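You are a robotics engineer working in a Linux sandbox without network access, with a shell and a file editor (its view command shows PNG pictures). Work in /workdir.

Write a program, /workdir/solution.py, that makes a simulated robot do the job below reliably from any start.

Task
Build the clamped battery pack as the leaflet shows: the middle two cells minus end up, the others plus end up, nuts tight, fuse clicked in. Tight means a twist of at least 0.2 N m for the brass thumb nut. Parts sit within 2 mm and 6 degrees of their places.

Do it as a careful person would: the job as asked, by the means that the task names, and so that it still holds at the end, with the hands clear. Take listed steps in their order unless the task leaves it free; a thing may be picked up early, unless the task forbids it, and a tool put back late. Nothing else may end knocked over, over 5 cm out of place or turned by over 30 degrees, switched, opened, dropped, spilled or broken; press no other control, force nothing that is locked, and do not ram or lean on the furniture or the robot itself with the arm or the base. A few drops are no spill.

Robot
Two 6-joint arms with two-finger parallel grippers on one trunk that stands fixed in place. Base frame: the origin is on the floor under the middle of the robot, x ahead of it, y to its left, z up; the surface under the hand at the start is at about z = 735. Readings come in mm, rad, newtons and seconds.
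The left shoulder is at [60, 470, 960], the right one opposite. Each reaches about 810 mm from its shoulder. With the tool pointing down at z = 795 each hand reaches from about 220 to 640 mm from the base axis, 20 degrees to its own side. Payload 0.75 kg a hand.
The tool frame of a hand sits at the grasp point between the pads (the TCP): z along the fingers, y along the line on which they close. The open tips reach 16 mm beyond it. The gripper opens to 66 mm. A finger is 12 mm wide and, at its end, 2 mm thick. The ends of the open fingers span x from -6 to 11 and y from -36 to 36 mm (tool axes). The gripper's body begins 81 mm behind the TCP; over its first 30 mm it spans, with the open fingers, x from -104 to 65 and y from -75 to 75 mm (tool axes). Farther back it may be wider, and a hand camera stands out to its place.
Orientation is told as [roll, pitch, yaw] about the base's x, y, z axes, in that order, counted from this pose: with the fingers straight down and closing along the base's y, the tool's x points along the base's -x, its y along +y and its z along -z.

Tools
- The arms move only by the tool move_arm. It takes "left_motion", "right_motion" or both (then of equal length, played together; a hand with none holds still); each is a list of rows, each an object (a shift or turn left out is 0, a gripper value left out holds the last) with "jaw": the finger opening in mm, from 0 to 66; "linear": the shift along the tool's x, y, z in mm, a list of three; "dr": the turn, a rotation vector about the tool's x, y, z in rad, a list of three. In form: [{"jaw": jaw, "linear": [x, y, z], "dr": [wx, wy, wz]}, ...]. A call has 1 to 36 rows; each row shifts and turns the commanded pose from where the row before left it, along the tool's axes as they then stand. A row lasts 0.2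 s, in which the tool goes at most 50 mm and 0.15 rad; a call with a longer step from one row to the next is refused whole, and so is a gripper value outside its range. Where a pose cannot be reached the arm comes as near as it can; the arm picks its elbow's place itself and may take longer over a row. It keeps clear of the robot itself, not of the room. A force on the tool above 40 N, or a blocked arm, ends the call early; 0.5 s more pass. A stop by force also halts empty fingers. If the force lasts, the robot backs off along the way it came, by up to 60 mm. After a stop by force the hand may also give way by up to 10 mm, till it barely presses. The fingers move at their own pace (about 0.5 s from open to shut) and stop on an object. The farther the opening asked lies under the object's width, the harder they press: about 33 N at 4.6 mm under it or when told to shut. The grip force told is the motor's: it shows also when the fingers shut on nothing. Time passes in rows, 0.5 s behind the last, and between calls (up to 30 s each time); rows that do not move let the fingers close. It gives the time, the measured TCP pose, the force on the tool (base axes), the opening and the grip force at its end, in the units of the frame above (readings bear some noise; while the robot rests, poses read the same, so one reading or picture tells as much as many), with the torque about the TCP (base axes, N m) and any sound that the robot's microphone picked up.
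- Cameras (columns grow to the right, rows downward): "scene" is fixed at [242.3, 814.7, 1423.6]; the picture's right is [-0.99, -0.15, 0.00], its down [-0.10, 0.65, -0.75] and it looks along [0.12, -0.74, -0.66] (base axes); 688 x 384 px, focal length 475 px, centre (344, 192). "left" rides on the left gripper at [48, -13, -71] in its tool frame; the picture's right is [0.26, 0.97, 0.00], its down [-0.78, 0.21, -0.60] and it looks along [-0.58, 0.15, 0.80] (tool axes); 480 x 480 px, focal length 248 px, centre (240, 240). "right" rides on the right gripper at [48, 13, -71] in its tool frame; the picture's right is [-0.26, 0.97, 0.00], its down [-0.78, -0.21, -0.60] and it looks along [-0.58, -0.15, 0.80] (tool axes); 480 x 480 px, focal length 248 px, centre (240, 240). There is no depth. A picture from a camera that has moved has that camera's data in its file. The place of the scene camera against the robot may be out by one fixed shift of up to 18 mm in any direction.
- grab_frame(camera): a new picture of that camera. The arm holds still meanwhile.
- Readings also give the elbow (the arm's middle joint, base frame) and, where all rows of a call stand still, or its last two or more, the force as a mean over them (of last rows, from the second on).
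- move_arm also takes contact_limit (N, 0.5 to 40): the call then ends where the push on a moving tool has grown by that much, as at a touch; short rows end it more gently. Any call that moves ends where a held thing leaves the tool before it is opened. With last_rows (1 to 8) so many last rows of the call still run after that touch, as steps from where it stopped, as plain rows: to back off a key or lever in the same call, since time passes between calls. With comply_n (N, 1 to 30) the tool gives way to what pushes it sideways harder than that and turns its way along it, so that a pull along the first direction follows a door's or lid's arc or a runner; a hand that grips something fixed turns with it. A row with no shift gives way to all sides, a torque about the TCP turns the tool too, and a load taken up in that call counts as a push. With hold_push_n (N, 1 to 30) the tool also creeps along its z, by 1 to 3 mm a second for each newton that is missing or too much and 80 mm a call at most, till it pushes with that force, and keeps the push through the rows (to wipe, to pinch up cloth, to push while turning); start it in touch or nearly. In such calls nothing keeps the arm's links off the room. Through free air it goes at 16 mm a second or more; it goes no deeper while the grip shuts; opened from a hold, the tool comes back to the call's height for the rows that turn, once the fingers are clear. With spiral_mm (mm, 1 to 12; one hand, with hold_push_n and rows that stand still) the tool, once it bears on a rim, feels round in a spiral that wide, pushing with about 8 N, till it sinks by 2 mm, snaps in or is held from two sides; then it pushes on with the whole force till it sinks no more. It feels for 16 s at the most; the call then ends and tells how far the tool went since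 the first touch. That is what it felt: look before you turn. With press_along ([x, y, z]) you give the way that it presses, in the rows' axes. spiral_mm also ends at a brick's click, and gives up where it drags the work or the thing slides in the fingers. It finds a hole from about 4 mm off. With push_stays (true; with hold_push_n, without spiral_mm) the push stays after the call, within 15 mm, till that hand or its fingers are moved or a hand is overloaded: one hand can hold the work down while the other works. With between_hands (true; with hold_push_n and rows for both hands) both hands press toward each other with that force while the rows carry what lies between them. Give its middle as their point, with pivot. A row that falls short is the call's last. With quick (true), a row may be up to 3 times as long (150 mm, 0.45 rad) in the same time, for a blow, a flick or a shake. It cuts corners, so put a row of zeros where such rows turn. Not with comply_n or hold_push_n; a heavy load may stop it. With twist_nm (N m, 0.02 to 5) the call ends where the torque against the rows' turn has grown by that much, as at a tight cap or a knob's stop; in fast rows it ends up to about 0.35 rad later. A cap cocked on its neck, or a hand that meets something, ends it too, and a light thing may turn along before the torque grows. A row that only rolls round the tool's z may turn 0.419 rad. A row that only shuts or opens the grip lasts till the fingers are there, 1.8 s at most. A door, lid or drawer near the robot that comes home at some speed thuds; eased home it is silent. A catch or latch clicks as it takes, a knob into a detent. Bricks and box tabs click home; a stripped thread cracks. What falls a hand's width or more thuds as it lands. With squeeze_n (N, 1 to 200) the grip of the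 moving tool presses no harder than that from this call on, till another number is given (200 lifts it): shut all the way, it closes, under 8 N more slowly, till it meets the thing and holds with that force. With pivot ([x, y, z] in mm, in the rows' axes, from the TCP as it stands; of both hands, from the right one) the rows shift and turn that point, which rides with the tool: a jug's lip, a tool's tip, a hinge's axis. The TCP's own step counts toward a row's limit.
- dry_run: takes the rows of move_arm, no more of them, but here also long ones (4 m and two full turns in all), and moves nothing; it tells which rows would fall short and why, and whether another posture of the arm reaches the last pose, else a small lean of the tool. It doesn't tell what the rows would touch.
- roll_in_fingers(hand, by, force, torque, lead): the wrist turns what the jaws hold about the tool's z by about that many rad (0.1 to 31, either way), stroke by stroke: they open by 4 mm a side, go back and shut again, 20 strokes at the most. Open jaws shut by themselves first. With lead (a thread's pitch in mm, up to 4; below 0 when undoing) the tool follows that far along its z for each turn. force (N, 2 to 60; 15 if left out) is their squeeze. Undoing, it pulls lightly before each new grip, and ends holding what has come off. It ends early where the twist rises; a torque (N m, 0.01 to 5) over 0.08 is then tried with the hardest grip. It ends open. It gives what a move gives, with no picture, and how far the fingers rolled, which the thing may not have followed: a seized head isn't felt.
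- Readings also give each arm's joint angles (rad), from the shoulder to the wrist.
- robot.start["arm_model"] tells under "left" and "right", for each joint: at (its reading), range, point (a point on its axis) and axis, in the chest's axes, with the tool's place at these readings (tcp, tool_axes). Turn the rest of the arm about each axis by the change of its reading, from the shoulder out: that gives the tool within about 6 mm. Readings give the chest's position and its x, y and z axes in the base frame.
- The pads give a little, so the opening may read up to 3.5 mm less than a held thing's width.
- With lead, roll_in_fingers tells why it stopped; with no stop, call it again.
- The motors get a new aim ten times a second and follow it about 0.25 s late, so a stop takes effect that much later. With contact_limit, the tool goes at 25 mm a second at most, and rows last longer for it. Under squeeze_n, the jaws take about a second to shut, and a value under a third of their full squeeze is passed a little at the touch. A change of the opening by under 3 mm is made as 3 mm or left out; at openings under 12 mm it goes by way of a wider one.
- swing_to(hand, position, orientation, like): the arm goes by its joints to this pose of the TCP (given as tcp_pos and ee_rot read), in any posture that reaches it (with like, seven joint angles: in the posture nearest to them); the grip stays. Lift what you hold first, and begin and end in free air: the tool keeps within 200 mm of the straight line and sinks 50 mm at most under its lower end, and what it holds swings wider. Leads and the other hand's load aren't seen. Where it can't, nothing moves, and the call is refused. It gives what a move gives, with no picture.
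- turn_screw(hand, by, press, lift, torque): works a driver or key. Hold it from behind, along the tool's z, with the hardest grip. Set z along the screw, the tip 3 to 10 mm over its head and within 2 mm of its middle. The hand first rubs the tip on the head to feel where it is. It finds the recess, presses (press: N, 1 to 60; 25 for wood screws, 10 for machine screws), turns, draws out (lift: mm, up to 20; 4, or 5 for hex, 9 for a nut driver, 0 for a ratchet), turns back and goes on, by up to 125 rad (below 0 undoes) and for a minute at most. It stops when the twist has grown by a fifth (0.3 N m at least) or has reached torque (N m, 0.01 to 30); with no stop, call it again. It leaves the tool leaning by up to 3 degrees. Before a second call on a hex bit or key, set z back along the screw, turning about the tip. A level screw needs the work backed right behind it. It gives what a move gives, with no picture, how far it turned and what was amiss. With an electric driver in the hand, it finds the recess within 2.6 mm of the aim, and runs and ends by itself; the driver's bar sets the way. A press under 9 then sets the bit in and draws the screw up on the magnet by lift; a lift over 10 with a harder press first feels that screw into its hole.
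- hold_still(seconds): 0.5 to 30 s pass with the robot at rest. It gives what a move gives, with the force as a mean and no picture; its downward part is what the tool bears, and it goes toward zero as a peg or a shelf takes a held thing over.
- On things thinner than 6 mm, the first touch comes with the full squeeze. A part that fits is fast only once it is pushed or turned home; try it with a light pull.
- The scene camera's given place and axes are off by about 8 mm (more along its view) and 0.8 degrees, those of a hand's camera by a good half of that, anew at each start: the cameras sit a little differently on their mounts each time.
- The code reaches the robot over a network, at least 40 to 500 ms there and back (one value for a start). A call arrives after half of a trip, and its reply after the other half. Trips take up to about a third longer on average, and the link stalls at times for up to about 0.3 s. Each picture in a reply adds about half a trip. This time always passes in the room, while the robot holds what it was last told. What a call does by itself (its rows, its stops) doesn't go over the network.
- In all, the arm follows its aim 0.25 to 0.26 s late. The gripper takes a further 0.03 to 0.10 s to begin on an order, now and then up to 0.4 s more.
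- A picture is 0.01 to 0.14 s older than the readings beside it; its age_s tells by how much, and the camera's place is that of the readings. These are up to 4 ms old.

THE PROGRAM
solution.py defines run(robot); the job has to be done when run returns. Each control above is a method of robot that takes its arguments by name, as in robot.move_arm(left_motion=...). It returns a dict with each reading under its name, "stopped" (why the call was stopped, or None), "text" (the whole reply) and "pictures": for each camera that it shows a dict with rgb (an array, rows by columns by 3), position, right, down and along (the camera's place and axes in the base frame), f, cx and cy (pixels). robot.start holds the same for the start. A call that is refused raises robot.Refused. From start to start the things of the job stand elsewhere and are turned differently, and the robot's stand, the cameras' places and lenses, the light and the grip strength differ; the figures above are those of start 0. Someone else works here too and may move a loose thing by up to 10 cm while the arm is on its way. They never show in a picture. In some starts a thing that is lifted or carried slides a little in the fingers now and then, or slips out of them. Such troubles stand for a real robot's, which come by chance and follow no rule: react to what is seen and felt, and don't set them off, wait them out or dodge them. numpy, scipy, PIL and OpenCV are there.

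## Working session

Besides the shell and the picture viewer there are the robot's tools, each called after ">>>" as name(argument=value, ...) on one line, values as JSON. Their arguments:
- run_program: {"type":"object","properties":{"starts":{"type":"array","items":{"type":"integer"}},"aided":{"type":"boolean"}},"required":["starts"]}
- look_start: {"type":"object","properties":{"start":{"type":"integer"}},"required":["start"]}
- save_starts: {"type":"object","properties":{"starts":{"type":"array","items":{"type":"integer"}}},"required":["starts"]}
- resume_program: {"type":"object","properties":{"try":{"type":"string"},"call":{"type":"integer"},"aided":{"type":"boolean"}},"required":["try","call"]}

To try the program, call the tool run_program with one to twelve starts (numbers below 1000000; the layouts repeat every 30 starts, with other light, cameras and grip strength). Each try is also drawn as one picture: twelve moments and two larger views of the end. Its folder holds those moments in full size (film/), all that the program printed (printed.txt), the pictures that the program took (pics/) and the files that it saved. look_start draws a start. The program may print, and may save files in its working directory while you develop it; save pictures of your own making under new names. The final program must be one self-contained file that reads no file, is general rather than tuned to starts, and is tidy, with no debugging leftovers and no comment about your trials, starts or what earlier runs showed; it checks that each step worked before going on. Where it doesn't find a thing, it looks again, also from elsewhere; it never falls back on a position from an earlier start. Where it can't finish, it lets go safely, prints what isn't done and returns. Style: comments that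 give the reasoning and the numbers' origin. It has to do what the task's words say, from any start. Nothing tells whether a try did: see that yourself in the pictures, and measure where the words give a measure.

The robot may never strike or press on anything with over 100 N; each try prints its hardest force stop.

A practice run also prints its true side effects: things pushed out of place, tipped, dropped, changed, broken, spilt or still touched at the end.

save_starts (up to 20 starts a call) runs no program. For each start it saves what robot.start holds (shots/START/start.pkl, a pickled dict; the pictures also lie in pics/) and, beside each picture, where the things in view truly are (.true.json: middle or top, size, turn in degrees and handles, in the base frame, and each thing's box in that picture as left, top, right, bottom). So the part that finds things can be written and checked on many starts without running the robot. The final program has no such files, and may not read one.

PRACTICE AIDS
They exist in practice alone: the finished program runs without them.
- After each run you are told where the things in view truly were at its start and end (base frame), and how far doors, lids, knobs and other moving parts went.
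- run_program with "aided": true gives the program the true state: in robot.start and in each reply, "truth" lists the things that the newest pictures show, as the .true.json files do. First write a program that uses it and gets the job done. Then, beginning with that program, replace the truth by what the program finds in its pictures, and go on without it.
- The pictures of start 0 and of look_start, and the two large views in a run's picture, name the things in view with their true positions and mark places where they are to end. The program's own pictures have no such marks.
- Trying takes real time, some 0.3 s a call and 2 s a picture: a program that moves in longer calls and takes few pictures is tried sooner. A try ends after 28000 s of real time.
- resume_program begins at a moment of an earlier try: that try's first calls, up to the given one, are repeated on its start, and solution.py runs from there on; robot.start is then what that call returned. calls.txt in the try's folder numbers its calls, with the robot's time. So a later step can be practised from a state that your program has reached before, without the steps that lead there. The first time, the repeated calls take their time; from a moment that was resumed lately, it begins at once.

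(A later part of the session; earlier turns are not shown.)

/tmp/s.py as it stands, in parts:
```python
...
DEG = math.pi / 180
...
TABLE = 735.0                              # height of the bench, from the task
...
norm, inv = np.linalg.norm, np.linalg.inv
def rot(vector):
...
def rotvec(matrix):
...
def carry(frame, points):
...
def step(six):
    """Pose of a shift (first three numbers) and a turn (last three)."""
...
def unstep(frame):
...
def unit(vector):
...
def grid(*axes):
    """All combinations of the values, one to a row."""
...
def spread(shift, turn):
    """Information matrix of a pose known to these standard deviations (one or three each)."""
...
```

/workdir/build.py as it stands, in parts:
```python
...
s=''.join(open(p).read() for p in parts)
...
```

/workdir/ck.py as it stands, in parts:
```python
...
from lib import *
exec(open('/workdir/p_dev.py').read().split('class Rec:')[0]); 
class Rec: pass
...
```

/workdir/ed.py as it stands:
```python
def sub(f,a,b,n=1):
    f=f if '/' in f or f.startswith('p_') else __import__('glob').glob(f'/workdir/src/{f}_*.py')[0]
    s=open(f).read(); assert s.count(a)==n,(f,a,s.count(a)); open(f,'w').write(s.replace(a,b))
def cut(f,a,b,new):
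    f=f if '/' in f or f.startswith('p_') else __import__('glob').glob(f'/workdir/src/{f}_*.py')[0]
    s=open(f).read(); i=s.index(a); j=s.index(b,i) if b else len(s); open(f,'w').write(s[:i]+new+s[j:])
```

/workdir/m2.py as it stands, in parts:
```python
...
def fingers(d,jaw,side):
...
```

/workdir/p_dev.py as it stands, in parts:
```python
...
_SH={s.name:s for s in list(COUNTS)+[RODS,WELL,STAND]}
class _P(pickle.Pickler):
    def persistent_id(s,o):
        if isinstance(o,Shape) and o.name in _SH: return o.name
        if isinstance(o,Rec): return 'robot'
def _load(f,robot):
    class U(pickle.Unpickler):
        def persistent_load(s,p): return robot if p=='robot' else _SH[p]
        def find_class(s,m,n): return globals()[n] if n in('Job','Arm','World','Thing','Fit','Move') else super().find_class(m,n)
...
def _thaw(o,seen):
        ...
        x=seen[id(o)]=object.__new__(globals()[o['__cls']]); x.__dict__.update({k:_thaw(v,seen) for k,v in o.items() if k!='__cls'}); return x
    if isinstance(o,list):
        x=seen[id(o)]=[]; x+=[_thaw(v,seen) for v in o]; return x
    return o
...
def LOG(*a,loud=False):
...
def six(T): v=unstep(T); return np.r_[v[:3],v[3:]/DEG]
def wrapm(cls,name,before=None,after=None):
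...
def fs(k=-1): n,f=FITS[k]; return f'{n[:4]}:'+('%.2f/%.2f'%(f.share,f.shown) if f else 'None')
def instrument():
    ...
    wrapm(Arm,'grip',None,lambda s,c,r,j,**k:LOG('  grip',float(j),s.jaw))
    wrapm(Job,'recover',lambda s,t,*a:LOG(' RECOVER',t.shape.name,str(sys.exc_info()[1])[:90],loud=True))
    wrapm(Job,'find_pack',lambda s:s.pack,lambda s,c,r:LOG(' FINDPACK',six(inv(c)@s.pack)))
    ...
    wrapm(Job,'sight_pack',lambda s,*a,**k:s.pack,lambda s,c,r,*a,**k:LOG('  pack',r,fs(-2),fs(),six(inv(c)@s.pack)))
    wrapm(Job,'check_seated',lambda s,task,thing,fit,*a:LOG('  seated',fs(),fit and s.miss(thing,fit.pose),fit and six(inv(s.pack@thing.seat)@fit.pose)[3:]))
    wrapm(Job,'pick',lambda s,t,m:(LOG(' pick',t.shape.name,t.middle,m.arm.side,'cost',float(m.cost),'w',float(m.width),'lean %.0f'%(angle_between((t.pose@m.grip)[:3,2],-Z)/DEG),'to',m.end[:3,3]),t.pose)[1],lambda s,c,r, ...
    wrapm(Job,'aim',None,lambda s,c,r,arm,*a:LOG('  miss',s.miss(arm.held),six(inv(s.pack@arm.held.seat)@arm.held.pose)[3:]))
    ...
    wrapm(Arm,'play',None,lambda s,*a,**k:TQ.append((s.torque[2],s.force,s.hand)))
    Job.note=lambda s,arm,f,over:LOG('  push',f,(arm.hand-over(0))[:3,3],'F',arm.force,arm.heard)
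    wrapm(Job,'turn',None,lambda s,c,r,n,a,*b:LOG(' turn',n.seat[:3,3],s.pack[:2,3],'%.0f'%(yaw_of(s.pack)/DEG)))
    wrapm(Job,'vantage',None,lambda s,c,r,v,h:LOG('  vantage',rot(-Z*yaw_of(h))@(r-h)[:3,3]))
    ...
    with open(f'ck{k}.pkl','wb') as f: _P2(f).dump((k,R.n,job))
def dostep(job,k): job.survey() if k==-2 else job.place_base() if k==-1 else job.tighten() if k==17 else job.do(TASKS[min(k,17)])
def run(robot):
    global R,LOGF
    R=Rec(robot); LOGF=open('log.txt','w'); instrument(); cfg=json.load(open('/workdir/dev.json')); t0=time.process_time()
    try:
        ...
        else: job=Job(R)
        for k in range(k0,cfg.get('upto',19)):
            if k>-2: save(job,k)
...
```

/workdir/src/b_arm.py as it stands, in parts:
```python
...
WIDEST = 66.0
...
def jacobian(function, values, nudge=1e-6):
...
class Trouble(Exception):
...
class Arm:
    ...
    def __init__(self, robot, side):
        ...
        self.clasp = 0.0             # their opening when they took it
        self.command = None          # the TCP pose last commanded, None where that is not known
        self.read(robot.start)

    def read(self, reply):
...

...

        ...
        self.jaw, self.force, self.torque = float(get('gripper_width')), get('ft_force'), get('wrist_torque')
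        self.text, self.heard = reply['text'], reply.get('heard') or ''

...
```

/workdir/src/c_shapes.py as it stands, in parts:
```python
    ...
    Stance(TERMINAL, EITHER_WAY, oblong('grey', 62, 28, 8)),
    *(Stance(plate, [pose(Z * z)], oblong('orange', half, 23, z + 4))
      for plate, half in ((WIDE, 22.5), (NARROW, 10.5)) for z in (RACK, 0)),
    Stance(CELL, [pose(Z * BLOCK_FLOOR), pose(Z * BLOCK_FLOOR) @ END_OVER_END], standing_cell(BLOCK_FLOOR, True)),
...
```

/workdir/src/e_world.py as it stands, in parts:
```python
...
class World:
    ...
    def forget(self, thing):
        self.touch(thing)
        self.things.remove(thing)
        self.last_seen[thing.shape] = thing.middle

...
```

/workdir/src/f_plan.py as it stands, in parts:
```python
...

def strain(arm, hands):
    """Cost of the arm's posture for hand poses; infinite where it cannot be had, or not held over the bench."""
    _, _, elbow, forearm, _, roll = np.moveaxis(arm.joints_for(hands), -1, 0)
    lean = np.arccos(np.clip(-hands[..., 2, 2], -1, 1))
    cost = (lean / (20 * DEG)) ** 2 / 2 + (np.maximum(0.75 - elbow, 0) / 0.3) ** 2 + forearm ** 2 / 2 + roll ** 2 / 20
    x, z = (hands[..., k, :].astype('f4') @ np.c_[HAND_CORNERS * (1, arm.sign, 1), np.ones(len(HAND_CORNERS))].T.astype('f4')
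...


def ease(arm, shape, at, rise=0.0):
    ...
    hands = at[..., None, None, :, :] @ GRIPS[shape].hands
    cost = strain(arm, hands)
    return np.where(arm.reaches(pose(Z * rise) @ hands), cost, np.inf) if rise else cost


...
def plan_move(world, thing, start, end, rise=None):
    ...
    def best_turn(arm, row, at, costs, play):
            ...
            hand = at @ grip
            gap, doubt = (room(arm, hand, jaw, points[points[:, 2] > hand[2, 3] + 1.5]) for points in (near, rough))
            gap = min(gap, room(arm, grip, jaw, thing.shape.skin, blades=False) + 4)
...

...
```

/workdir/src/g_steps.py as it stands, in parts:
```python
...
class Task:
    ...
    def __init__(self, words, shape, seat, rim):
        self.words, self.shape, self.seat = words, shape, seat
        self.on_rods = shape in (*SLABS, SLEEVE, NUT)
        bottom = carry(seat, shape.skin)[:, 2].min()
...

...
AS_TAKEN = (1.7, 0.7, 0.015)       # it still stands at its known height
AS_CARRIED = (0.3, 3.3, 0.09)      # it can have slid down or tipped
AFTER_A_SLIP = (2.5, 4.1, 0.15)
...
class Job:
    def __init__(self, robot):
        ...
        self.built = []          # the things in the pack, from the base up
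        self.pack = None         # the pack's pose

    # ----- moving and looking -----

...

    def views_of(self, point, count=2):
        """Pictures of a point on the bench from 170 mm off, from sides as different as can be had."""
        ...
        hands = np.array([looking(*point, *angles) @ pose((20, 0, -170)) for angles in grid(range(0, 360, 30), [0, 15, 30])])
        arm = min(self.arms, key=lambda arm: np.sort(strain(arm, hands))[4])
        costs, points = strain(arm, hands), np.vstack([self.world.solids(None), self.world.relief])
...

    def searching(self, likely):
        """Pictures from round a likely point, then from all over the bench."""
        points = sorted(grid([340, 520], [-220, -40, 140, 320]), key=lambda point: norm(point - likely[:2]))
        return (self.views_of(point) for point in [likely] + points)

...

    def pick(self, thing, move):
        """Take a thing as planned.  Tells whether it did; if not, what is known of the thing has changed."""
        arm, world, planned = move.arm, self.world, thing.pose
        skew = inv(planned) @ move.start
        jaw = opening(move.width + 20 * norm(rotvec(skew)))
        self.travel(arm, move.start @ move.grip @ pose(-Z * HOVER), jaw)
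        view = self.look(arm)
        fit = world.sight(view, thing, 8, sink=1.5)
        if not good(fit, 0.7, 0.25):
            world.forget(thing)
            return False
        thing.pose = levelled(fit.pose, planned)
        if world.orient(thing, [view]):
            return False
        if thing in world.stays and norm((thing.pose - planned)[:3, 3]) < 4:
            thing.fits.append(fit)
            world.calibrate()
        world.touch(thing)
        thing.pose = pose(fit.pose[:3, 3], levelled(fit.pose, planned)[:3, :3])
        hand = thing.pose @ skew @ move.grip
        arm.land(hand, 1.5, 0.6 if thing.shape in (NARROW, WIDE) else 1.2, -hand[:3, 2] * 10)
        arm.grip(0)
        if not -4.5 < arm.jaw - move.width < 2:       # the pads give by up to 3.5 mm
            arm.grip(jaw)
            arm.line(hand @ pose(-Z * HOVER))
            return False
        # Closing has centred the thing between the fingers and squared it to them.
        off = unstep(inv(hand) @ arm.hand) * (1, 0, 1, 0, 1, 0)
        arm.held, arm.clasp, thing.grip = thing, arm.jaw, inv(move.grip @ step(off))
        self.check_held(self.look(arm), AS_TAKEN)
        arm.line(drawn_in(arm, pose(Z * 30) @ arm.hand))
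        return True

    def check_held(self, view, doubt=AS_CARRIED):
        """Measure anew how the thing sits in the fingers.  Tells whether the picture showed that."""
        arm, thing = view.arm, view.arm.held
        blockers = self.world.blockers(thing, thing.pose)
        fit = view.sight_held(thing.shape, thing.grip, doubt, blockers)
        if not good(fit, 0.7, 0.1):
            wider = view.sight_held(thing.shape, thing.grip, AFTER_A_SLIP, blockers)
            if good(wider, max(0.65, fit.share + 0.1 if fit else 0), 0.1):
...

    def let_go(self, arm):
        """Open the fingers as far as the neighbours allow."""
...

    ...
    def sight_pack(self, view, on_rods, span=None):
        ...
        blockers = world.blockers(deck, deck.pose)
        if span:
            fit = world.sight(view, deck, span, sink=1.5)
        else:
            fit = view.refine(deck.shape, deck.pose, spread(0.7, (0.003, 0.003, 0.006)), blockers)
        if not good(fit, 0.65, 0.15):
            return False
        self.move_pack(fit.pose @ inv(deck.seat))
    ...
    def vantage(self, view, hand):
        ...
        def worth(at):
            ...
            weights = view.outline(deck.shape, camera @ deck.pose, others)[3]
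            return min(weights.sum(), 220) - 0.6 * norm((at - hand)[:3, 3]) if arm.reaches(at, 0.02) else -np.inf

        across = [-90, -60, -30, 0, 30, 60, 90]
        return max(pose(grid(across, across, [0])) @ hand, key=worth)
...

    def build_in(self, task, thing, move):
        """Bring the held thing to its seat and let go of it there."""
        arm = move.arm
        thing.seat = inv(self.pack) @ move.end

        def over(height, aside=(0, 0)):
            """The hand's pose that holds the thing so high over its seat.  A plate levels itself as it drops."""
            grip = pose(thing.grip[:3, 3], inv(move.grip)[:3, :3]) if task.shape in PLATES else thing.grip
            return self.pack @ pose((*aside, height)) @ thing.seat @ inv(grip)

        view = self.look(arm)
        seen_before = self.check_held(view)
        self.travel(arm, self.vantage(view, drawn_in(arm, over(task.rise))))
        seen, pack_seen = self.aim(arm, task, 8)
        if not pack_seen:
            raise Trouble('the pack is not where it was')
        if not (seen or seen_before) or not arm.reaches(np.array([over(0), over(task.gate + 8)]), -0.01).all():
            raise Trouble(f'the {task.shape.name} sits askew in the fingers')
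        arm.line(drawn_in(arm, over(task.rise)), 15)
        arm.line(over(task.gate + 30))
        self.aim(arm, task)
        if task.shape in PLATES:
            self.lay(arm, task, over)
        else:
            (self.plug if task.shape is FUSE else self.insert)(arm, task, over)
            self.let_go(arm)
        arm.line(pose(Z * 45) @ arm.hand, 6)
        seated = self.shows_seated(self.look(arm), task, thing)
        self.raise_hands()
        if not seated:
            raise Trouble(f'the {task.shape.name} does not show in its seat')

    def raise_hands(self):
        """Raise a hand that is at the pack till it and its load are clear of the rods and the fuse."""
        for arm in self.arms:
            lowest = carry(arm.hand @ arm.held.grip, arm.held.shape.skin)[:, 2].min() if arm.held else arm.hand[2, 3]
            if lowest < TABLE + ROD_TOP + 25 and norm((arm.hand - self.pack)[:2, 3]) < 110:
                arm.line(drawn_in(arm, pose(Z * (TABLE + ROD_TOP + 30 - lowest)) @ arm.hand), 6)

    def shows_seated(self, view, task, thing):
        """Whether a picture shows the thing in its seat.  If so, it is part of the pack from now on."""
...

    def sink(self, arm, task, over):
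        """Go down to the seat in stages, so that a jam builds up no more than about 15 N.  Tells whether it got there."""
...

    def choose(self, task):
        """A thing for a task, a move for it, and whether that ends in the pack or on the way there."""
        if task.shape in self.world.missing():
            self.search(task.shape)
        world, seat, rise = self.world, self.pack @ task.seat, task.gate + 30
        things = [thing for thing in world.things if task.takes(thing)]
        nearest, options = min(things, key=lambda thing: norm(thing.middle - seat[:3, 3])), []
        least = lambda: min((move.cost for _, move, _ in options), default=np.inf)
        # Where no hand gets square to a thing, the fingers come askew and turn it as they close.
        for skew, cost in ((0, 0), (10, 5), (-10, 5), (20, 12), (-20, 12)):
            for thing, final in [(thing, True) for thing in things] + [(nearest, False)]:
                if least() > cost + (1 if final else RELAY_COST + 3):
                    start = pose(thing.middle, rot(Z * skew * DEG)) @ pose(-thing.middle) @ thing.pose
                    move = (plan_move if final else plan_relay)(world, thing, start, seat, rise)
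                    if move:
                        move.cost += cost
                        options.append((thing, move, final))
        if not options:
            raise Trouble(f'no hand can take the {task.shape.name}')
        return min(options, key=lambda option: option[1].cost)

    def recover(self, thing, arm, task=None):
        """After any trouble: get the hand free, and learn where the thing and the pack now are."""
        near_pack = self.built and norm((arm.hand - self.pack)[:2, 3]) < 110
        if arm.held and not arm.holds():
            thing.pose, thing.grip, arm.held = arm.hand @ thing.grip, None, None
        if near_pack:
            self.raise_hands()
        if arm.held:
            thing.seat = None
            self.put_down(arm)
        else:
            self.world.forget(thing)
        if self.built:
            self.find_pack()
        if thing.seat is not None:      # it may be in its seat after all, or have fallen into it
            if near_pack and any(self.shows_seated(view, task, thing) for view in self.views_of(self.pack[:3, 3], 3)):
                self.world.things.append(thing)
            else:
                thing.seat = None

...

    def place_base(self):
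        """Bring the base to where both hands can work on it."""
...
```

```bash
cd /workdir && cp -r src src_bak1 && cat > e1.py <<'EOF'
from ed import *
# ---- arm: sounds accumulate
sub('b',"""        self.command = None          # the TCP pose last commanded, None where that is not known
""","""        self.command = None          # the TCP pose last commanded, None where that is not known
        self.heard = ''              # the sounds since this was last cleared
""")
sub('b',"self.text, self.heard = reply['text'], reply.get('heard') or ''","self.text, self.heard = reply['text'], self.heard + str(reply.get('heard') or '')")
# ---- shapes
sub('c',"oblong('orange', half, 23, z + 4))\n","oblong('orange', half, 23, z + 4), usual=z > 0)\n")
# ---- world
sub('e',"""        self.things.remove(thing)
""","""        self.things = [other for other in self.things if other is not thing]
""")
# ---- plan
sub('f',"def strain(arm, hands):\n    \"\"\"Cost of the arm's posture for hand poses; infinite where it cannot be had, or not held over the bench.\"\"\"",
"def strain(arm, hands, bent=0.75):\n    \"\"\"Cost of the arm's posture for hand poses; infinite where it cannot be had, or not held over the bench.\n\n    With the elbow bent less than `bent`, the arm lands less surely.\n    \"\"\"")
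sub('f',"np.maximum(0.75 - elbow, 0)","np.maximum(bent - elbow, 0)")
sub('f',"""    cost = strain(arm, hands)
    return np.where(arm.reaches(pose(Z * rise) @ hands), cost, np.inf) if rise else cost
""","""    return np.where(arm.reaches(pose(Z * rise) @ hands), strain(arm, hands, 1.0), np.inf) if rise else strain(arm, hands)
""")
sub('f',"points[points[:, 2] > hand[2, 3] + 1.5]) for","points[points[:, 2] > hand[2, 3] + 1]) for")
# ---- steps
sub('g',"""        self.on_rods = shape in""","""        self.drop = 5.0 if shape in PLATES else 0.0                 # it is let go so high over its seat
        self.on_rods = shape in""")
sub('g',"""AS_CARRIED = (0.3""","""UNMOVED = (0.3, 0.5, 0.01)
AS_CARRIED = (0.3""")
sub('g',"""        self.pack = None         # the pack's pose
""","""        self.pack = None         # the pack's pose
        self.done = {}           # for each task that is done, its thing
""")
sub('g',"arm = min(self.arms, key=lambda arm: np.sort(strain(arm, hands))[4])","arm = min((arm for arm in self.arms if not arm.held), key=lambda arm: np.sort(strain(arm, hands))[4])")
cut('g',"    def pick(self","    def let_go(",'''    def pick(self, thing, move):
        """Take a thing as planned.  Tells whether it did; if not, what is known of the thing has changed."""
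        arm, world, planned = move.arm, self.world, thing.pose
        skew, plate = inv(planned) @ move.start, thing.shape in PLATES
        jaw = opening(move.width + 20 * norm(rotvec(skew)), 7 if plate else PICK_PLAY)
        self.travel(arm, move.start @ move.grip @ pose(-Z * HOVER), jaw)
        view = self.look(arm)
        fit = world.sight(view, thing, 8, sink=1.5)
        if not good(fit, 0.7, 0.25) or abs(fit.pose[2, 3] - planned[2, 3]) > 4:
            world.forget(thing)
            world.review([view])
            return False
        thing.pose = levelled(fit.pose, planned)
        if world.orient(thing, [view]):
            return False
        if thing in world.stays and norm((thing.pose - planned)[:3, 3]) < 4:
            thing.fits.append(fit)
            world.calibrate()
        world.touch(thing)
        thing.pose = pose(fit.pose[:3, 3], levelled(fit.pose, planned)[:3, :3])
        hand = thing.pose @ skew @ move.grip
        arm.land(hand, 1.5, 1.2 if not plate else 0.6 if move.grip[2, 3] > 0 else 0.9, -hand[:3, 2] * 10)
        arm.grip(0)
        if not -4.5 < arm.jaw - move.width < 2:       # the pads give by up to 3.5 mm
            arm.grip(jaw)
            arm.line(hand @ pose(-Z * HOVER))
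            return False
        # Closing has centred the thing between the fingers and squared it to them.
        off = unstep(inv(hand) @ arm.hand) * (1, 0, 1, 0, 1, 0)
        arm.held, arm.clasp, thing.grip = thing, arm.jaw, inv(move.grip @ step(off))
        self.check_held(self.look(arm), (AS_TAKEN, AFTER_A_SLIP))
        arm.line(drawn_in(arm, pose(Z * 30) @ arm.hand))
        return True

    def check_held(self, view, doubts=(UNMOVED, AS_CARRIED, AFTER_A_SLIP)):
        """Measure anew how the thing sits in the fingers.  Tells whether the picture showed that."""
        arm, thing, best = view.arm, view.arm.held, None
        blockers = self.world.blockers(thing, thing.pose)
        for doubt in doubts:       # a farther move is believed only if it explains the picture clearly better
            fit = view.sight_held(thing.shape, thing.grip, doubt, blockers)
            if good(fit, best.share + 0.06 if best else 0.6, 0.1):
                best = fit
            if good(best, 0.88, 0.1):
                break
        if best:
            thing.pose, thing.grip = best.pose, inv(arm.hand) @ best.pose
        return best is not None

''')
cut('g',"        if span:\n            fit = world.sight(view, deck","        if not good(fit, 0.65, 0.15):\n            return False",'''        fit = None if span else view.refine(deck.shape, deck.pose, spread(0.7, (0.003, 0.003, 0.006)), blockers)
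        if not good(fit, 0.75, 0.15):
            fit = best_of([fit, world.sight(view, deck, span or 4, sink=1.5)])
''')
sub('g',"return min(weights.sum(), 220) - 0.6 * norm((at - hand)[:3, 3]) if arm.reaches(at, 0.02) else -np.inf",
"return 15 * min(weights.sum(), 220) ** 0.5 - 0.5 * norm((at - hand)[:3, 3]) if arm.reaches(at, 0.02) else -np.inf")
sub('g',"across = [-90, -60, -30, 0, 30, 60, 90]","across = range(-120, 121, 30)")
cut('g',"    def build_in(self","    def sink(self",'''    def build_in(self, task, thing, move):
        """Bring the held thing to its seat and let go of it there."""
        arm = move.arm
        thing.seat = pose(-Z * task.drop) @ inv(self.pack) @ move.end

        def over(height, aside=(0, 0)):
            """The hand's pose that holds the thing so high over its seat.  A plate levels itself as it drops."""
            grip = pose(thing.grip[:3, 3], inv(move.grip)[:3, :3]) if task.shape in PLATES else thing.grip
            return self.pack @ pose((*aside, height)) @ thing.seat @ inv(grip)

        view = self.look(arm)
        seen = self.check_held(view)
        for last in (False, True):
            self.travel(arm, self.vantage(view, drawn_in(arm, over(task.rise))))
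            seen_again, pack_seen = self.aim(arm, task, 8)
            if pack_seen:
                break
            if last:
                raise Trouble('the pack does not show past the hand')
            self.find_pack()
        if not (seen or seen_again) or not arm.reaches(np.array([over(0), over(task.gate + 8)]), -0.01).all():
            raise Trouble(f'the {task.shape.name} sits askew in the fingers')
        arm.line(drawn_in(arm, over(task.rise)), 15)
        arm.line(over(task.gate + 30))
        self.aim(arm, task)
        if task.drop:       # touching the ridge with a plate would drag the light base along
            self.line_up(arm, task, over, task.drop)
        else:
            (self.plug if task.shape is FUSE else self.insert)(arm, task, over)
        self.let_go(arm)
        arm.line(pose(Z * 45) @ arm.hand, 6)
        views = [self.look(arm)]
        self.raise_hands()
        if task.drop:       # only pictures from several sides tell the 2 mm between pocket and ridge
            views += self.views_of(self.pack[:3, 3] + Z * task.seat[2, 3], 2, views[0].camera)
            for other, plate in list(self.done.items()):
                if other.seat[2, 3] == task.seat[2, 3]:       # the fingers may have jolted its neighbour
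                    self.inspect(views, other, plate)
        self.inspect(views, task, thing)

    def raise_hands(self):
        """Raise a hand that is at the pack till it and its load are clear of the rods and the fuse."""
        for arm in self.arms:
            lowest = carry(arm.hand @ arm.held.grip, arm.held.shape.skin)[:, 2].min() if arm.held else arm.hand[2, 3]
            if self.built and lowest < TABLE + ROD_TOP + 25 and norm((arm.hand - self.pack)[:2, 3]) < 110:
                arm.line(drawn_in(arm, pose(Z * (TABLE + ROD_TOP + 30 - lowest)) @ arm.hand), 6)

    def offset(self, views, task, thing, span):
        """A thing's pose against its seat, from all the pictures that show it within `span` mm of that.  Else None."""
        sightings = []
        for view in views:
            self.sight_pack(view, task.on_rods, 4)
            seat = self.pack @ thing.seat
            sink, lean = (1.0, 0.02) if task.drop else (2.5, 0.03)
            fit = view.sight(thing.shape, seat, span, sink, lean, self.world.blockers(thing, seat))
            if good(fit, 0.6, 0.2):
                sightings.append((fit, inv(view.camera) @ seat))
        if not sightings:
            return None
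        misfit = lambda six: np.concatenate([six / (span, span, 2.5, 0.03, 0.03, 0.1)]
                                            + [fit.misfit(seat @ step(six)) for fit, seat in sightings])
        off, slope = jacobian(misfit, np.zeros(6))
        return step(-np.linalg.lstsq(slope, off, rcond=None)[0])

    def inspect(self, views, task, thing, span=3):
        """See whether a thing is in its seat.  If so, its task is done and it is part of the pack from now on."""
        off = self.offset(views, task, thing, span)
        self.built = [other for other in self.built if other is not thing]
        self.done.pop(task, None)
        seat = self.pack @ thing.seat
        if off is None:
            seated = False
        elif task.drop:       # a pocket has 1 mm of play; a plate beyond that has an edge up on the ridge
            moves = carry(off, thing.shape.hulls[0]) - thing.shape.hulls[0]
            seated = np.abs(moves[:, :2]).max() < (1.0 if moves[:, 2].max() > 1.3 else 1.8)
        else:                 # one picture tells the height to 2 mm or so; a part that is hung up stands 7 mm high or more
            seated = norm(self.miss(thing, seat @ off) / (3, 3, 4)) < 1
        if seated:
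            self.done[task] = thing
            self.built.append(thing)
            self.move_pack(self.pack)
        elif off is not None and task.drop:
            thing.pose, thing.seat = levelled(seat @ off, pose(Z * 2) @ seat), None
        else:
            thing.pose = seat
            self.world.forget(thing)

    def line_up(self, arm, task, over, height, aside=(0, 0)):
        """Hold the thing so high over its seat, and land anew till a picture shows it there to half a mm or so."""
        for allowed in np.linspace(0.45, 0.85, 12):
            arm.land(over(height, aside), allowed, 1.3, tries=6)
            seen = all(self.aim(arm, task)) or allowed > 0.55
            if seen and np.abs(self.miss(arm.held)[:2] - aside).max() < allowed:
                return
        raise Trouble(f'the {task.shape.name} cannot be held still over its seat')

    def insert(self, arm, task, over):
        """Lower the held thing into its hole or over the rods.  Where it is stopped, lift it and try beside."""
        for aside in SEARCH:
            arm.land(over(task.gate + 3, aside), 0.7, 2)
            if self.sink(arm, task, lambda height: over(height, aside)):
                return
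            arm.line(over(task.gate + 8), 6)
            self.aim(arm, task)
        raise Trouble(f'the {task.shape.name} does not go in')

    def plug(self, arm, task, over):
        """Set the fuse's blades into the slot and push, harder each time, till its latch is heard."""
        height = lambda: (arm.hand - over(0))[2, 3]
        for aside in SEARCH:
            self.line_up(arm, task, over, task.gate + 3, aside)
            arm.heard = ''
            arm.line(over(4, aside), 3)
            arm.push(arm.joints, -Z * 5)
            if height() < 8.3:       # in the slot the blades meet their clips 6.5 mm over the seat; its rim is at 10
                home = arm.joints_for(pose(-Z * height()) @ arm.hand)
                for force in (3, 10, 17, 24):       # push fits take 24 N at most
                    arm.push(home, -Z * force)
                    if 'snap' in arm.heard or 'click' in arm.heard:
                        break
            arm.push(arm.joints, np.zeros(3))
            if 'snap' in arm.heard or 'click' in arm.heard:
                return
            self.aim(arm, task)
            if self.miss(arm.held)[2] < 2:       # home unheard: lifting it would lift the pack
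                return
            arm.line(over(task.gate + 8), 6)
            self.aim(arm, task)
        raise Trouble('the fuse does not click in')

''')
cut('g',"    def choose(self","    def place_base(",'''    def choose(self, task):
        """A thing for a task, a move for it, and whether that ends in the pack or on the way there."""
        world, seat, rise = self.world, self.pack @ pose(Z * task.drop) @ task.seat, task.gate + 30
        loose = [thing for thing in world.all(task.shape) if thing.seat is None]
        # A plate that lies on the pack comes first.
        things = ([thing for thing in loose if np.abs(carry(inv(self.pack), thing.middle)[:2] / (62, 29)).max() < 1]
                  or [thing for thing in loose if task.takes(thing)] or loose)
        nearest, options = min(things, key=lambda thing: norm(thing.middle - seat[:3, 3])), []
        least = lambda: min((move.cost for _, move, _ in options), default=np.inf)
        # Where no hand gets square to a thing, the fingers come askew and turn it as they close.
        for skew, cost in ((0, 0), (10, 5), (-10, 5), (20, 12), (-20, 12)):
            for thing, final in [(thing, True) for thing in things] + [(nearest, False)]:
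                if least() > cost + (1 if final else RELAY_COST + 3):
                    start = pose(thing.middle, rot(Z * skew * DEG)) @ pose(-thing.middle) @ thing.pose
                    move = (plan_move if final else plan_relay)(world, thing, start, seat, rise)
                    if move:
                        move.cost += cost
                        options.append((thing, move, final))
        if not options:
            raise Trouble(f'no hand can take the {task.shape.name}')
        return min(options, key=lambda option: option[1].cost)

    def free_hands(self):
        """After any trouble: get the hands clear and empty, and learn where the pack now is."""
        for arm in self.arms:
            if arm.held and not arm.holds():
                arm.held.pose = arm.hand @ arm.held.grip
                self.world.forget(arm.held)
                arm.held = None
        self.raise_hands()
        for arm in self.arms:
            if arm.held:
                arm.held.seat = None
                self.put_down(arm)
        if self.built:
            self.find_pack()

    def recover(self, trouble):
        for _ in range(4):
            print(f'Trouble: {trouble}.')
            try:
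                return self.free_hands()
            except Trouble as further:
                trouble = further
        raise trouble

    def attempt(self, thing, move, task=None):
        """Take a thing, and either build it in for a task or set it down elsewhere."""
        try:
            if self.pick(thing, move):
                self.build_in(task, thing, move) if task else self.set_down(thing, move)
        except Trouble as trouble:
            if not move.arm.held and thing not in self.built:
                self.world.forget(thing)
            self.recover(trouble)

    def advance(self, task):
        """Make one try at a task, or look for its part."""
        if task.shape not in self.world.missing():
            thing, move, final = self.choose(task)
            return self.attempt(thing, move, task if final else None)
        if norm((self.world.last_seen.get(task.shape, Z) - self.pack[:3, 3])[:2]) < 90:
            thing = Thing(task.shape, self.pack @ task.seat)       # it may be in its seat after all
            thing.seat = task.seat.copy()
            views = self.views_of(self.pack[:3, 3] + Z * task.seat[2, 3], 3)
            self.world.things.append(thing)
            self.inspect(views, task, thing, 10 if task.drop else 3)
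        if task.shape in self.world.missing():
            self.search(task.shape)

    def do(self, tasks):
        """Work till these tasks are done, always at the first that is not."""
        tries = dict.fromkeys(tasks, 0)
        while task := next((task for task in tasks if task not in self.done), None):
            tries[task] += 1
            if tries[task] > 12:
                raise Trouble(f'the {task.shape.name} could not be built in')
            self.advance(task)

''')
cut('g',"    def views_of(self","    def searching(",'''    def views_of(self, point, count=2, before=None):
        """Pictures of a point from 170 mm off, from sides as different as can be had, also from a camera's `before`."""
        hands = np.array([looking(*point, *angles) @ pose((20, 0, -170)) for angles in grid(range(0, 360, 30), [0, 15, 30])])
        arm = min((arm for arm in self.arms if not arm.held), key=lambda arm: np.sort(strain(arm, hands))[4])
        costs, points = strain(arm, hands), np.vstack([self.world.solids(None), self.world.relief])
        costs += [(30 - room(arm, hand, WIDEST, points)) / 3 for hand in hands]
        sides, views = unit((hands @ arm.mount)[:, :2, 3] - point[:2]), []
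        while len(views) < count and costs.min() < np.inf:
            if before is not None:
                costs += 3 * (1 + sides @ unit(before[:2, 3] - point[:2])) ** 2
            self.travel(arm, hands[costs.argmin()], WIDEST)
            views.append(self.look(arm))
            before = views[-1].camera
        return views

''')
sub('g',"return (self.views_of(point) for point in [likely] + points)","return (self.views_of(np.append(point[:2], TABLE)) for point in [likely] + points)")
open('/workdir/src/g_steps.py','a').write('''
    # ----- the whole job -----

    def work(self):
        self.survey()
        self.place_base()
        self.do(TASKS[:-1])
        self.tight = self.tighten()
        self.do(TASKS)

    def withdraw(self):
        """Leave nothing in the fingers, and take the hands away."""
        try:
            if any(arm.held for arm in self.arms):
                self.free_hands()
        finally:
            self.raise_hands()
            for arm in self.arms:
                if arm.mount is not None:
                    self.travel(arm, PARKED[arm.side])


def run(robot):
    job = Job(robot)
    for part in (job.work, job.withdraw):
        try:
            part()
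        except Exception as trouble:       # whatever it was, the hands must still be cleared
            print(f'Stopped: {trouble}.')
    left = [task.words for task in TASKS if task not in job.done] + ['tightening the nuts'] * (not job.tight)
    print('Not done: ' + '; '.join(left) if left else 'The pack is built, its nuts are tight and the fuse is in.')
''')
sub('g',"""        self.done = {}           # for each task that is done, its thing
""","""        self.done = {}           # for each task that is done, its thing
        self.tight = False       # whether both nuts are
""")
# ---- dev wrappers
sub('p_dev.py',"wrapm(Job,'recover',lambda s,t,*a:LOG(' RECOVER',t.shape.name,str(sys.exc_info()[1])[:90],loud=True))","wrapm(Job,'recover',lambda s,t:LOG(' RECOVER',str(t)[:90],loud=True))")
cut('p_dev.py',"    wrapm(Job,'check_seated'","    wrapm(Job,'pick'","""    wrapm(Job,'offset',None,lambda s,c,r,v,task,thing,span:LOG('  offset',thing.shape.name,fs(),None if r is None else s.miss(thing,s.pack@thing.seat@r),None if r is None else six(r)[3:]))
    wrapm(Job,'inspect',None,lambda s,c,r,v,task,*a:task in s.done or LOG(' NOT SEATED',task.words,loud=True))
""")
sub('p_dev.py',"    Job.note=lambda s,arm,f,over:LOG('  push',f,(arm.hand-over(0))[:3,3],'F',arm.force,arm.heard)\n",
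"    wrapm(Arm,'push',None,lambda s,c,r,rest,f:s.held and LOG('  push',float(f[2]),JOB.miss(s.held,s.hand@s.held.grip),'F',s.force,s.heard[-20:]))\n")
sub('p_dev.py',"        if isinstance(o,Rec): return 'robot'","        if isinstance(o,Rec): return 'robot'\n        if isinstance(o,Task): return 'task%d'%TASKS.index(o)")
sub('p_dev.py',"return robot if p=='robot' else _SH[p]","return robot if p=='robot' else TASKS[int(p[4:])] if p.startswith('task') else _SH[p]")
sub('p_dev.py',"    if isinstance(o,list):\n","    if isinstance(o,dict): return {k:_thaw(v,seen) for k,v in o.items()}\n    if isinstance(o,list):\n")
cut('p_dev.py',"def dostep","def run(","""def dostep(job,k):
    if k==17: job.tight=job.tighten(); LOG('TIGHT',job.tight,loud=not job.tight)
    else: job.survey() if k==-2 else job.place_base() if k==-1 else job.withdraw() if k==19 else job.do(TASKS[:min(k,17)+1])
""")
sub('p_dev.py',"global R,LOGF","global R,LOGF,JOB")
sub('p_dev.py',"        for k in range(k0,cfg.get('upto',19)):","        JOB=job\n        for k in range(k0,cfg.get('upto',20)):")
EOF
python3 e1.py && echo '{}' > dev.json && python3 build.py p_dev.py && python3 -c "import solution" && cat m28.py lg.py an.py rp.py
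```

```text
from lib import *
for st in map(int,sys.argv[1:]):
    A,V,T,W=world010(st); W.bare,W.relief=pickle.load(open(f'v/r{st}.pkl','rb')); t0=time.time()
    if W.missing(): continue
    job=object.__new__(Job); job.world=W; job.arms=A; base=W.all(BASE)[0]; m=plan_site(W,base,TASKS)
    s=f'{st} base {base.pose[:2,3].round()} '
    if m: base.pose=m.end; s+=f'-> {m.end[:2,3].round()} {yaw_of(m.end)/DEG:.0f} {m.arm.side[0]}{m.cost:.1f} '
    s+='%.0fs\n  '%(time.time()-t0); base.seat=pose(); job.built=[base]; job.pack=base.pose
    for task in TASKS:
        for _ in range(3):
            try: th,m,fin=job.choose(task)
            except Trouble as e: s+=' !!'+str(e); break
            s+=f" {task.shape.name[:3]}{'' if fin else '~'}:{m.arm.side[0]}{angle_between((th.pose@m.grip)[:3,2],-Z)/DEG:.0f}/{m.cost:.1f}"; th.pose=m.end
            if fin: th.seat=inv(job.pack)@m.end; break
    print(s,'%.0fs'%(time.time()-t0),flush=True)
import sys,re
run=sys.argv[1]; a,b=(int(x) for x in sys.argv[2:4]); k=-9; drop=sys.argv[4:] 
for l in open(f'/workdir/runs/{run}/log.txt'):
    m=re.match(r'\s*\d+\s+\d+ STEP (-?\d+)',l)
    if m: k=int(m.group(1))
    if a<=k<=b and re.match(r'\s*\d+\s+\d+ ',l) and not any(d in l for d in drop+['vantage']):
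        p=l.split(None,2)+[""]; print(p[0],re.sub(r'(?<=\d)\.(?=[,\]])','',re.sub(r'-0\.(?=[,\]])','0',p[2].rstrip())).replace('True','T').replace('False','NO')[:150])
"""anomalies in runs: an.py 018"""
import sys,re,glob,numpy as np
for d in sorted(glob.glob(f'/workdir/runs/{sys.argv[1]}_start'+(sys.argv[2] if len(sys.argv)>2 else '*'))):
    print('==',d[-11:]); k=-2; out=[]; sinks={}
    for l in open(d+'/log.txt'):
        m=re.match(r'\s*(\d+)\s+\d+ +(\S+)(.*)',l)
        if not m: continue
        n,w,r=m.groups(); v=re.search(r'\[([^\]]*)\]',r); v=np.array([float(x) for x in v.group(1).split(',')]) if v and re.fullmatch(r'[-\d.,e+]+',v.group(1)) else None
        r=re.sub(r'(?<=\d)\.(?=[,\]])','',r).replace('True','T').replace('False','NO')
        if w=='STEP': k=int(r.split()[0])
        elif w=='held' and ('NO' in r or abs(v[2])>1.5 or abs(v[0])>2.2 or abs(v[4])>3): out.append(f'{k}:{n} held{r}')
        elif w=='sink' and 'NO' in r: sinks[k]=sinks.get(k,0)+1
        elif w=='picked' and ('NO' in r or np.abs(v).max()>4.5): out.append(f'{k}:{n} picked{r}')
        elif w=='pack' and v is not None and (np.abs(v[:3]).max()>2.5 or abs(v[5])>1.5): out.append(f'{k}:{n} pack{r}')
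        elif w=='seated' and (v is None or np.abs(v).max()>2.2 or float(re.search(r':([\d.]+)/',r).group(1))<.7): out.append(f'{k}:{n} seated{r}')
        elif w=='set_down': out.append(f'{k}:{n} relay')
        elif w in('RECOVER','FAIL','FORGET','SEARCH','!!','NOTE'): out.append(f'{k}:{n} {w}{r[:70]}')
    print('; '.join(out)); print('  sinkNO',sinks)
"""replay(run,k0,k1): rerun the run's own solution.py on its recorded replies; gives namespace and views"""
import glob,pickle,os,cv2,numpy as np,io
from rec import recs
from mont import mont
np.set_printoptions(suppress=True,linewidth=200,precision=2)
def replay(run,k0,k1=None,src=None):
    d=f'/workdir/runs/{run}'; G={}; exec(compile(open(src or d+'/solution.py').read(),'sol','exec'),G); RR=recs(run)
    pics=[p for p in sorted(glob.glob(d+'/pics/*.png'),key=lambda p:int(os.path.basename(p).split('_')[0])) if not os.path.basename(p).startswith('000')]
    grabs=[r for r in RR if r[1]=='grab_frame']; pics=pics[-len(grabs):]; files={r[0]:p for r,p in zip(grabs,pics)}; by={r[0]:r for r in RR}
    class F:
        Refused=Exception; n=0; t=0; start=RR[0][3]
        def __getattr__(s,name):
            def call(**kw):
                s.n+=1; n,nm,k,rep=by[s.n]; assert nm==name,(s.n,nm,name); s.t=rep.get('t',s.t)
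                for c,p in rep['pictures'].items(): p['rgb']=cv2.imread(files[n])[...,::-1].copy()
                return rep
            return call
    R=G['R']=F(); G['LOGF']=io.StringIO(); G['instrument'](); V={}
    def keep(s,c,r,arm): V[R.n]=r; r.cam=r.camera; r.held=arm.held and (arm.held.shape,arm.held.grip); r.file=files[R.n]
    G['wrapm'](G['Job'],'look',after=keep)
    if k0==-2: job=G['Job'](R)
    else: k,R.n,job=G['thaw'](f'{d}/ck{k0}.pkl',R)
    try:
        for k in range(k0,k1 if k1 is not None else k0+1): G['dostep'](job,k) if 'dostep' in G else job.survey() if k==-2 else job.place_base() if k==-1 else job.do(G['TASKS'][k])
    except Exception as e: print('ended',repr(e))
    return G,job,V
COL=[(0,255,0),(255,0,255),(0,200,255),(255,255,0),(255,0,0)]
def show(v,which=None,size=600,crop=None,dots=True):
    items=[x for x in getattr(v,'drawn',[]) if x[1] and (which is None or x[0].name in which)]
    UV=[v.outline(sh,f.place,bl)[1] for sh,f,bl in items]
    if crop is None and UV:
        uv=np.vstack(UV); lo,hi=uv.min(0)-10,uv.max(0)+10; side=(hi-lo).max(); lo=(lo+hi-side)/2
    elif crop in(None,0): lo,side=np.zeros(2),480
    else: lo,side=np.array(crop[:2]),crop[2]
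    M=np.array([[-1,0,lo[0]+side],[0,-1,lo[1]+side]])*(size/side); im=cv2.warpAffine(v.rgb,M,(size,size),flags=cv2.INTER_CUBIC)
    for k,uv in enumerate(UV if dots else []):
        for p in uv@M[:,:2].T+M[:,2]: cv2.circle(im,tuple((p*16).astype(int)),14,COL[k%5],-1,cv2.LINE_AA,4)
    return im
def sheet(V,ns,cols=3,size=520,out='v/a.png',**k): mont([show(V[n],size=size,**k) for n in ns],ns,out,cols,size)
def keep(run,V): pickle.dump({n:dict(rgb=v.rgb,f=v.focal,c=v.centre,joints=v.joints,jaw=v.jaw,err=v.arm.errors,mount=v.arm.mount,wood=v.arm.wood,side=v.arm.side,held=v.held and (v.held[0].name,v.held[1]),drawn=[(s.name,f and f.place,[(o.name,p) for o,p in b]) for s,f,b in getattr(v,'drawn',[])]) for n,v in V.items()},open(f'/workdir/v/V_{run}.pkl','wb'))
```

```bash
cd /workdir && export OMP_NUM_THREADS=1 OPENBLAS_NUM_THREADS=1 && timeout 500 python3 m28.py 1 4
```

```text
4 base [422. -24.] -> [301. -16.] -90 r0.7 8s
   nar:l0/2.6 wid:l10/3.4 low:l10/2.2 cel:r0/0.8 cel:r0/1.1 cel:r0/1.4 cel:r0/6.9 cel:r0/1.3 cel:r0/6.8 sle:r0/1.2 sle:r10/1.4 upp:l0/1.0 wid:l10/1.5 nar:l10/2.1 ter:l26/3.3 nut:r0/0.7 nut~:r18/9.1 nut:r0/0.7 fus:r18/2.1 13s
```

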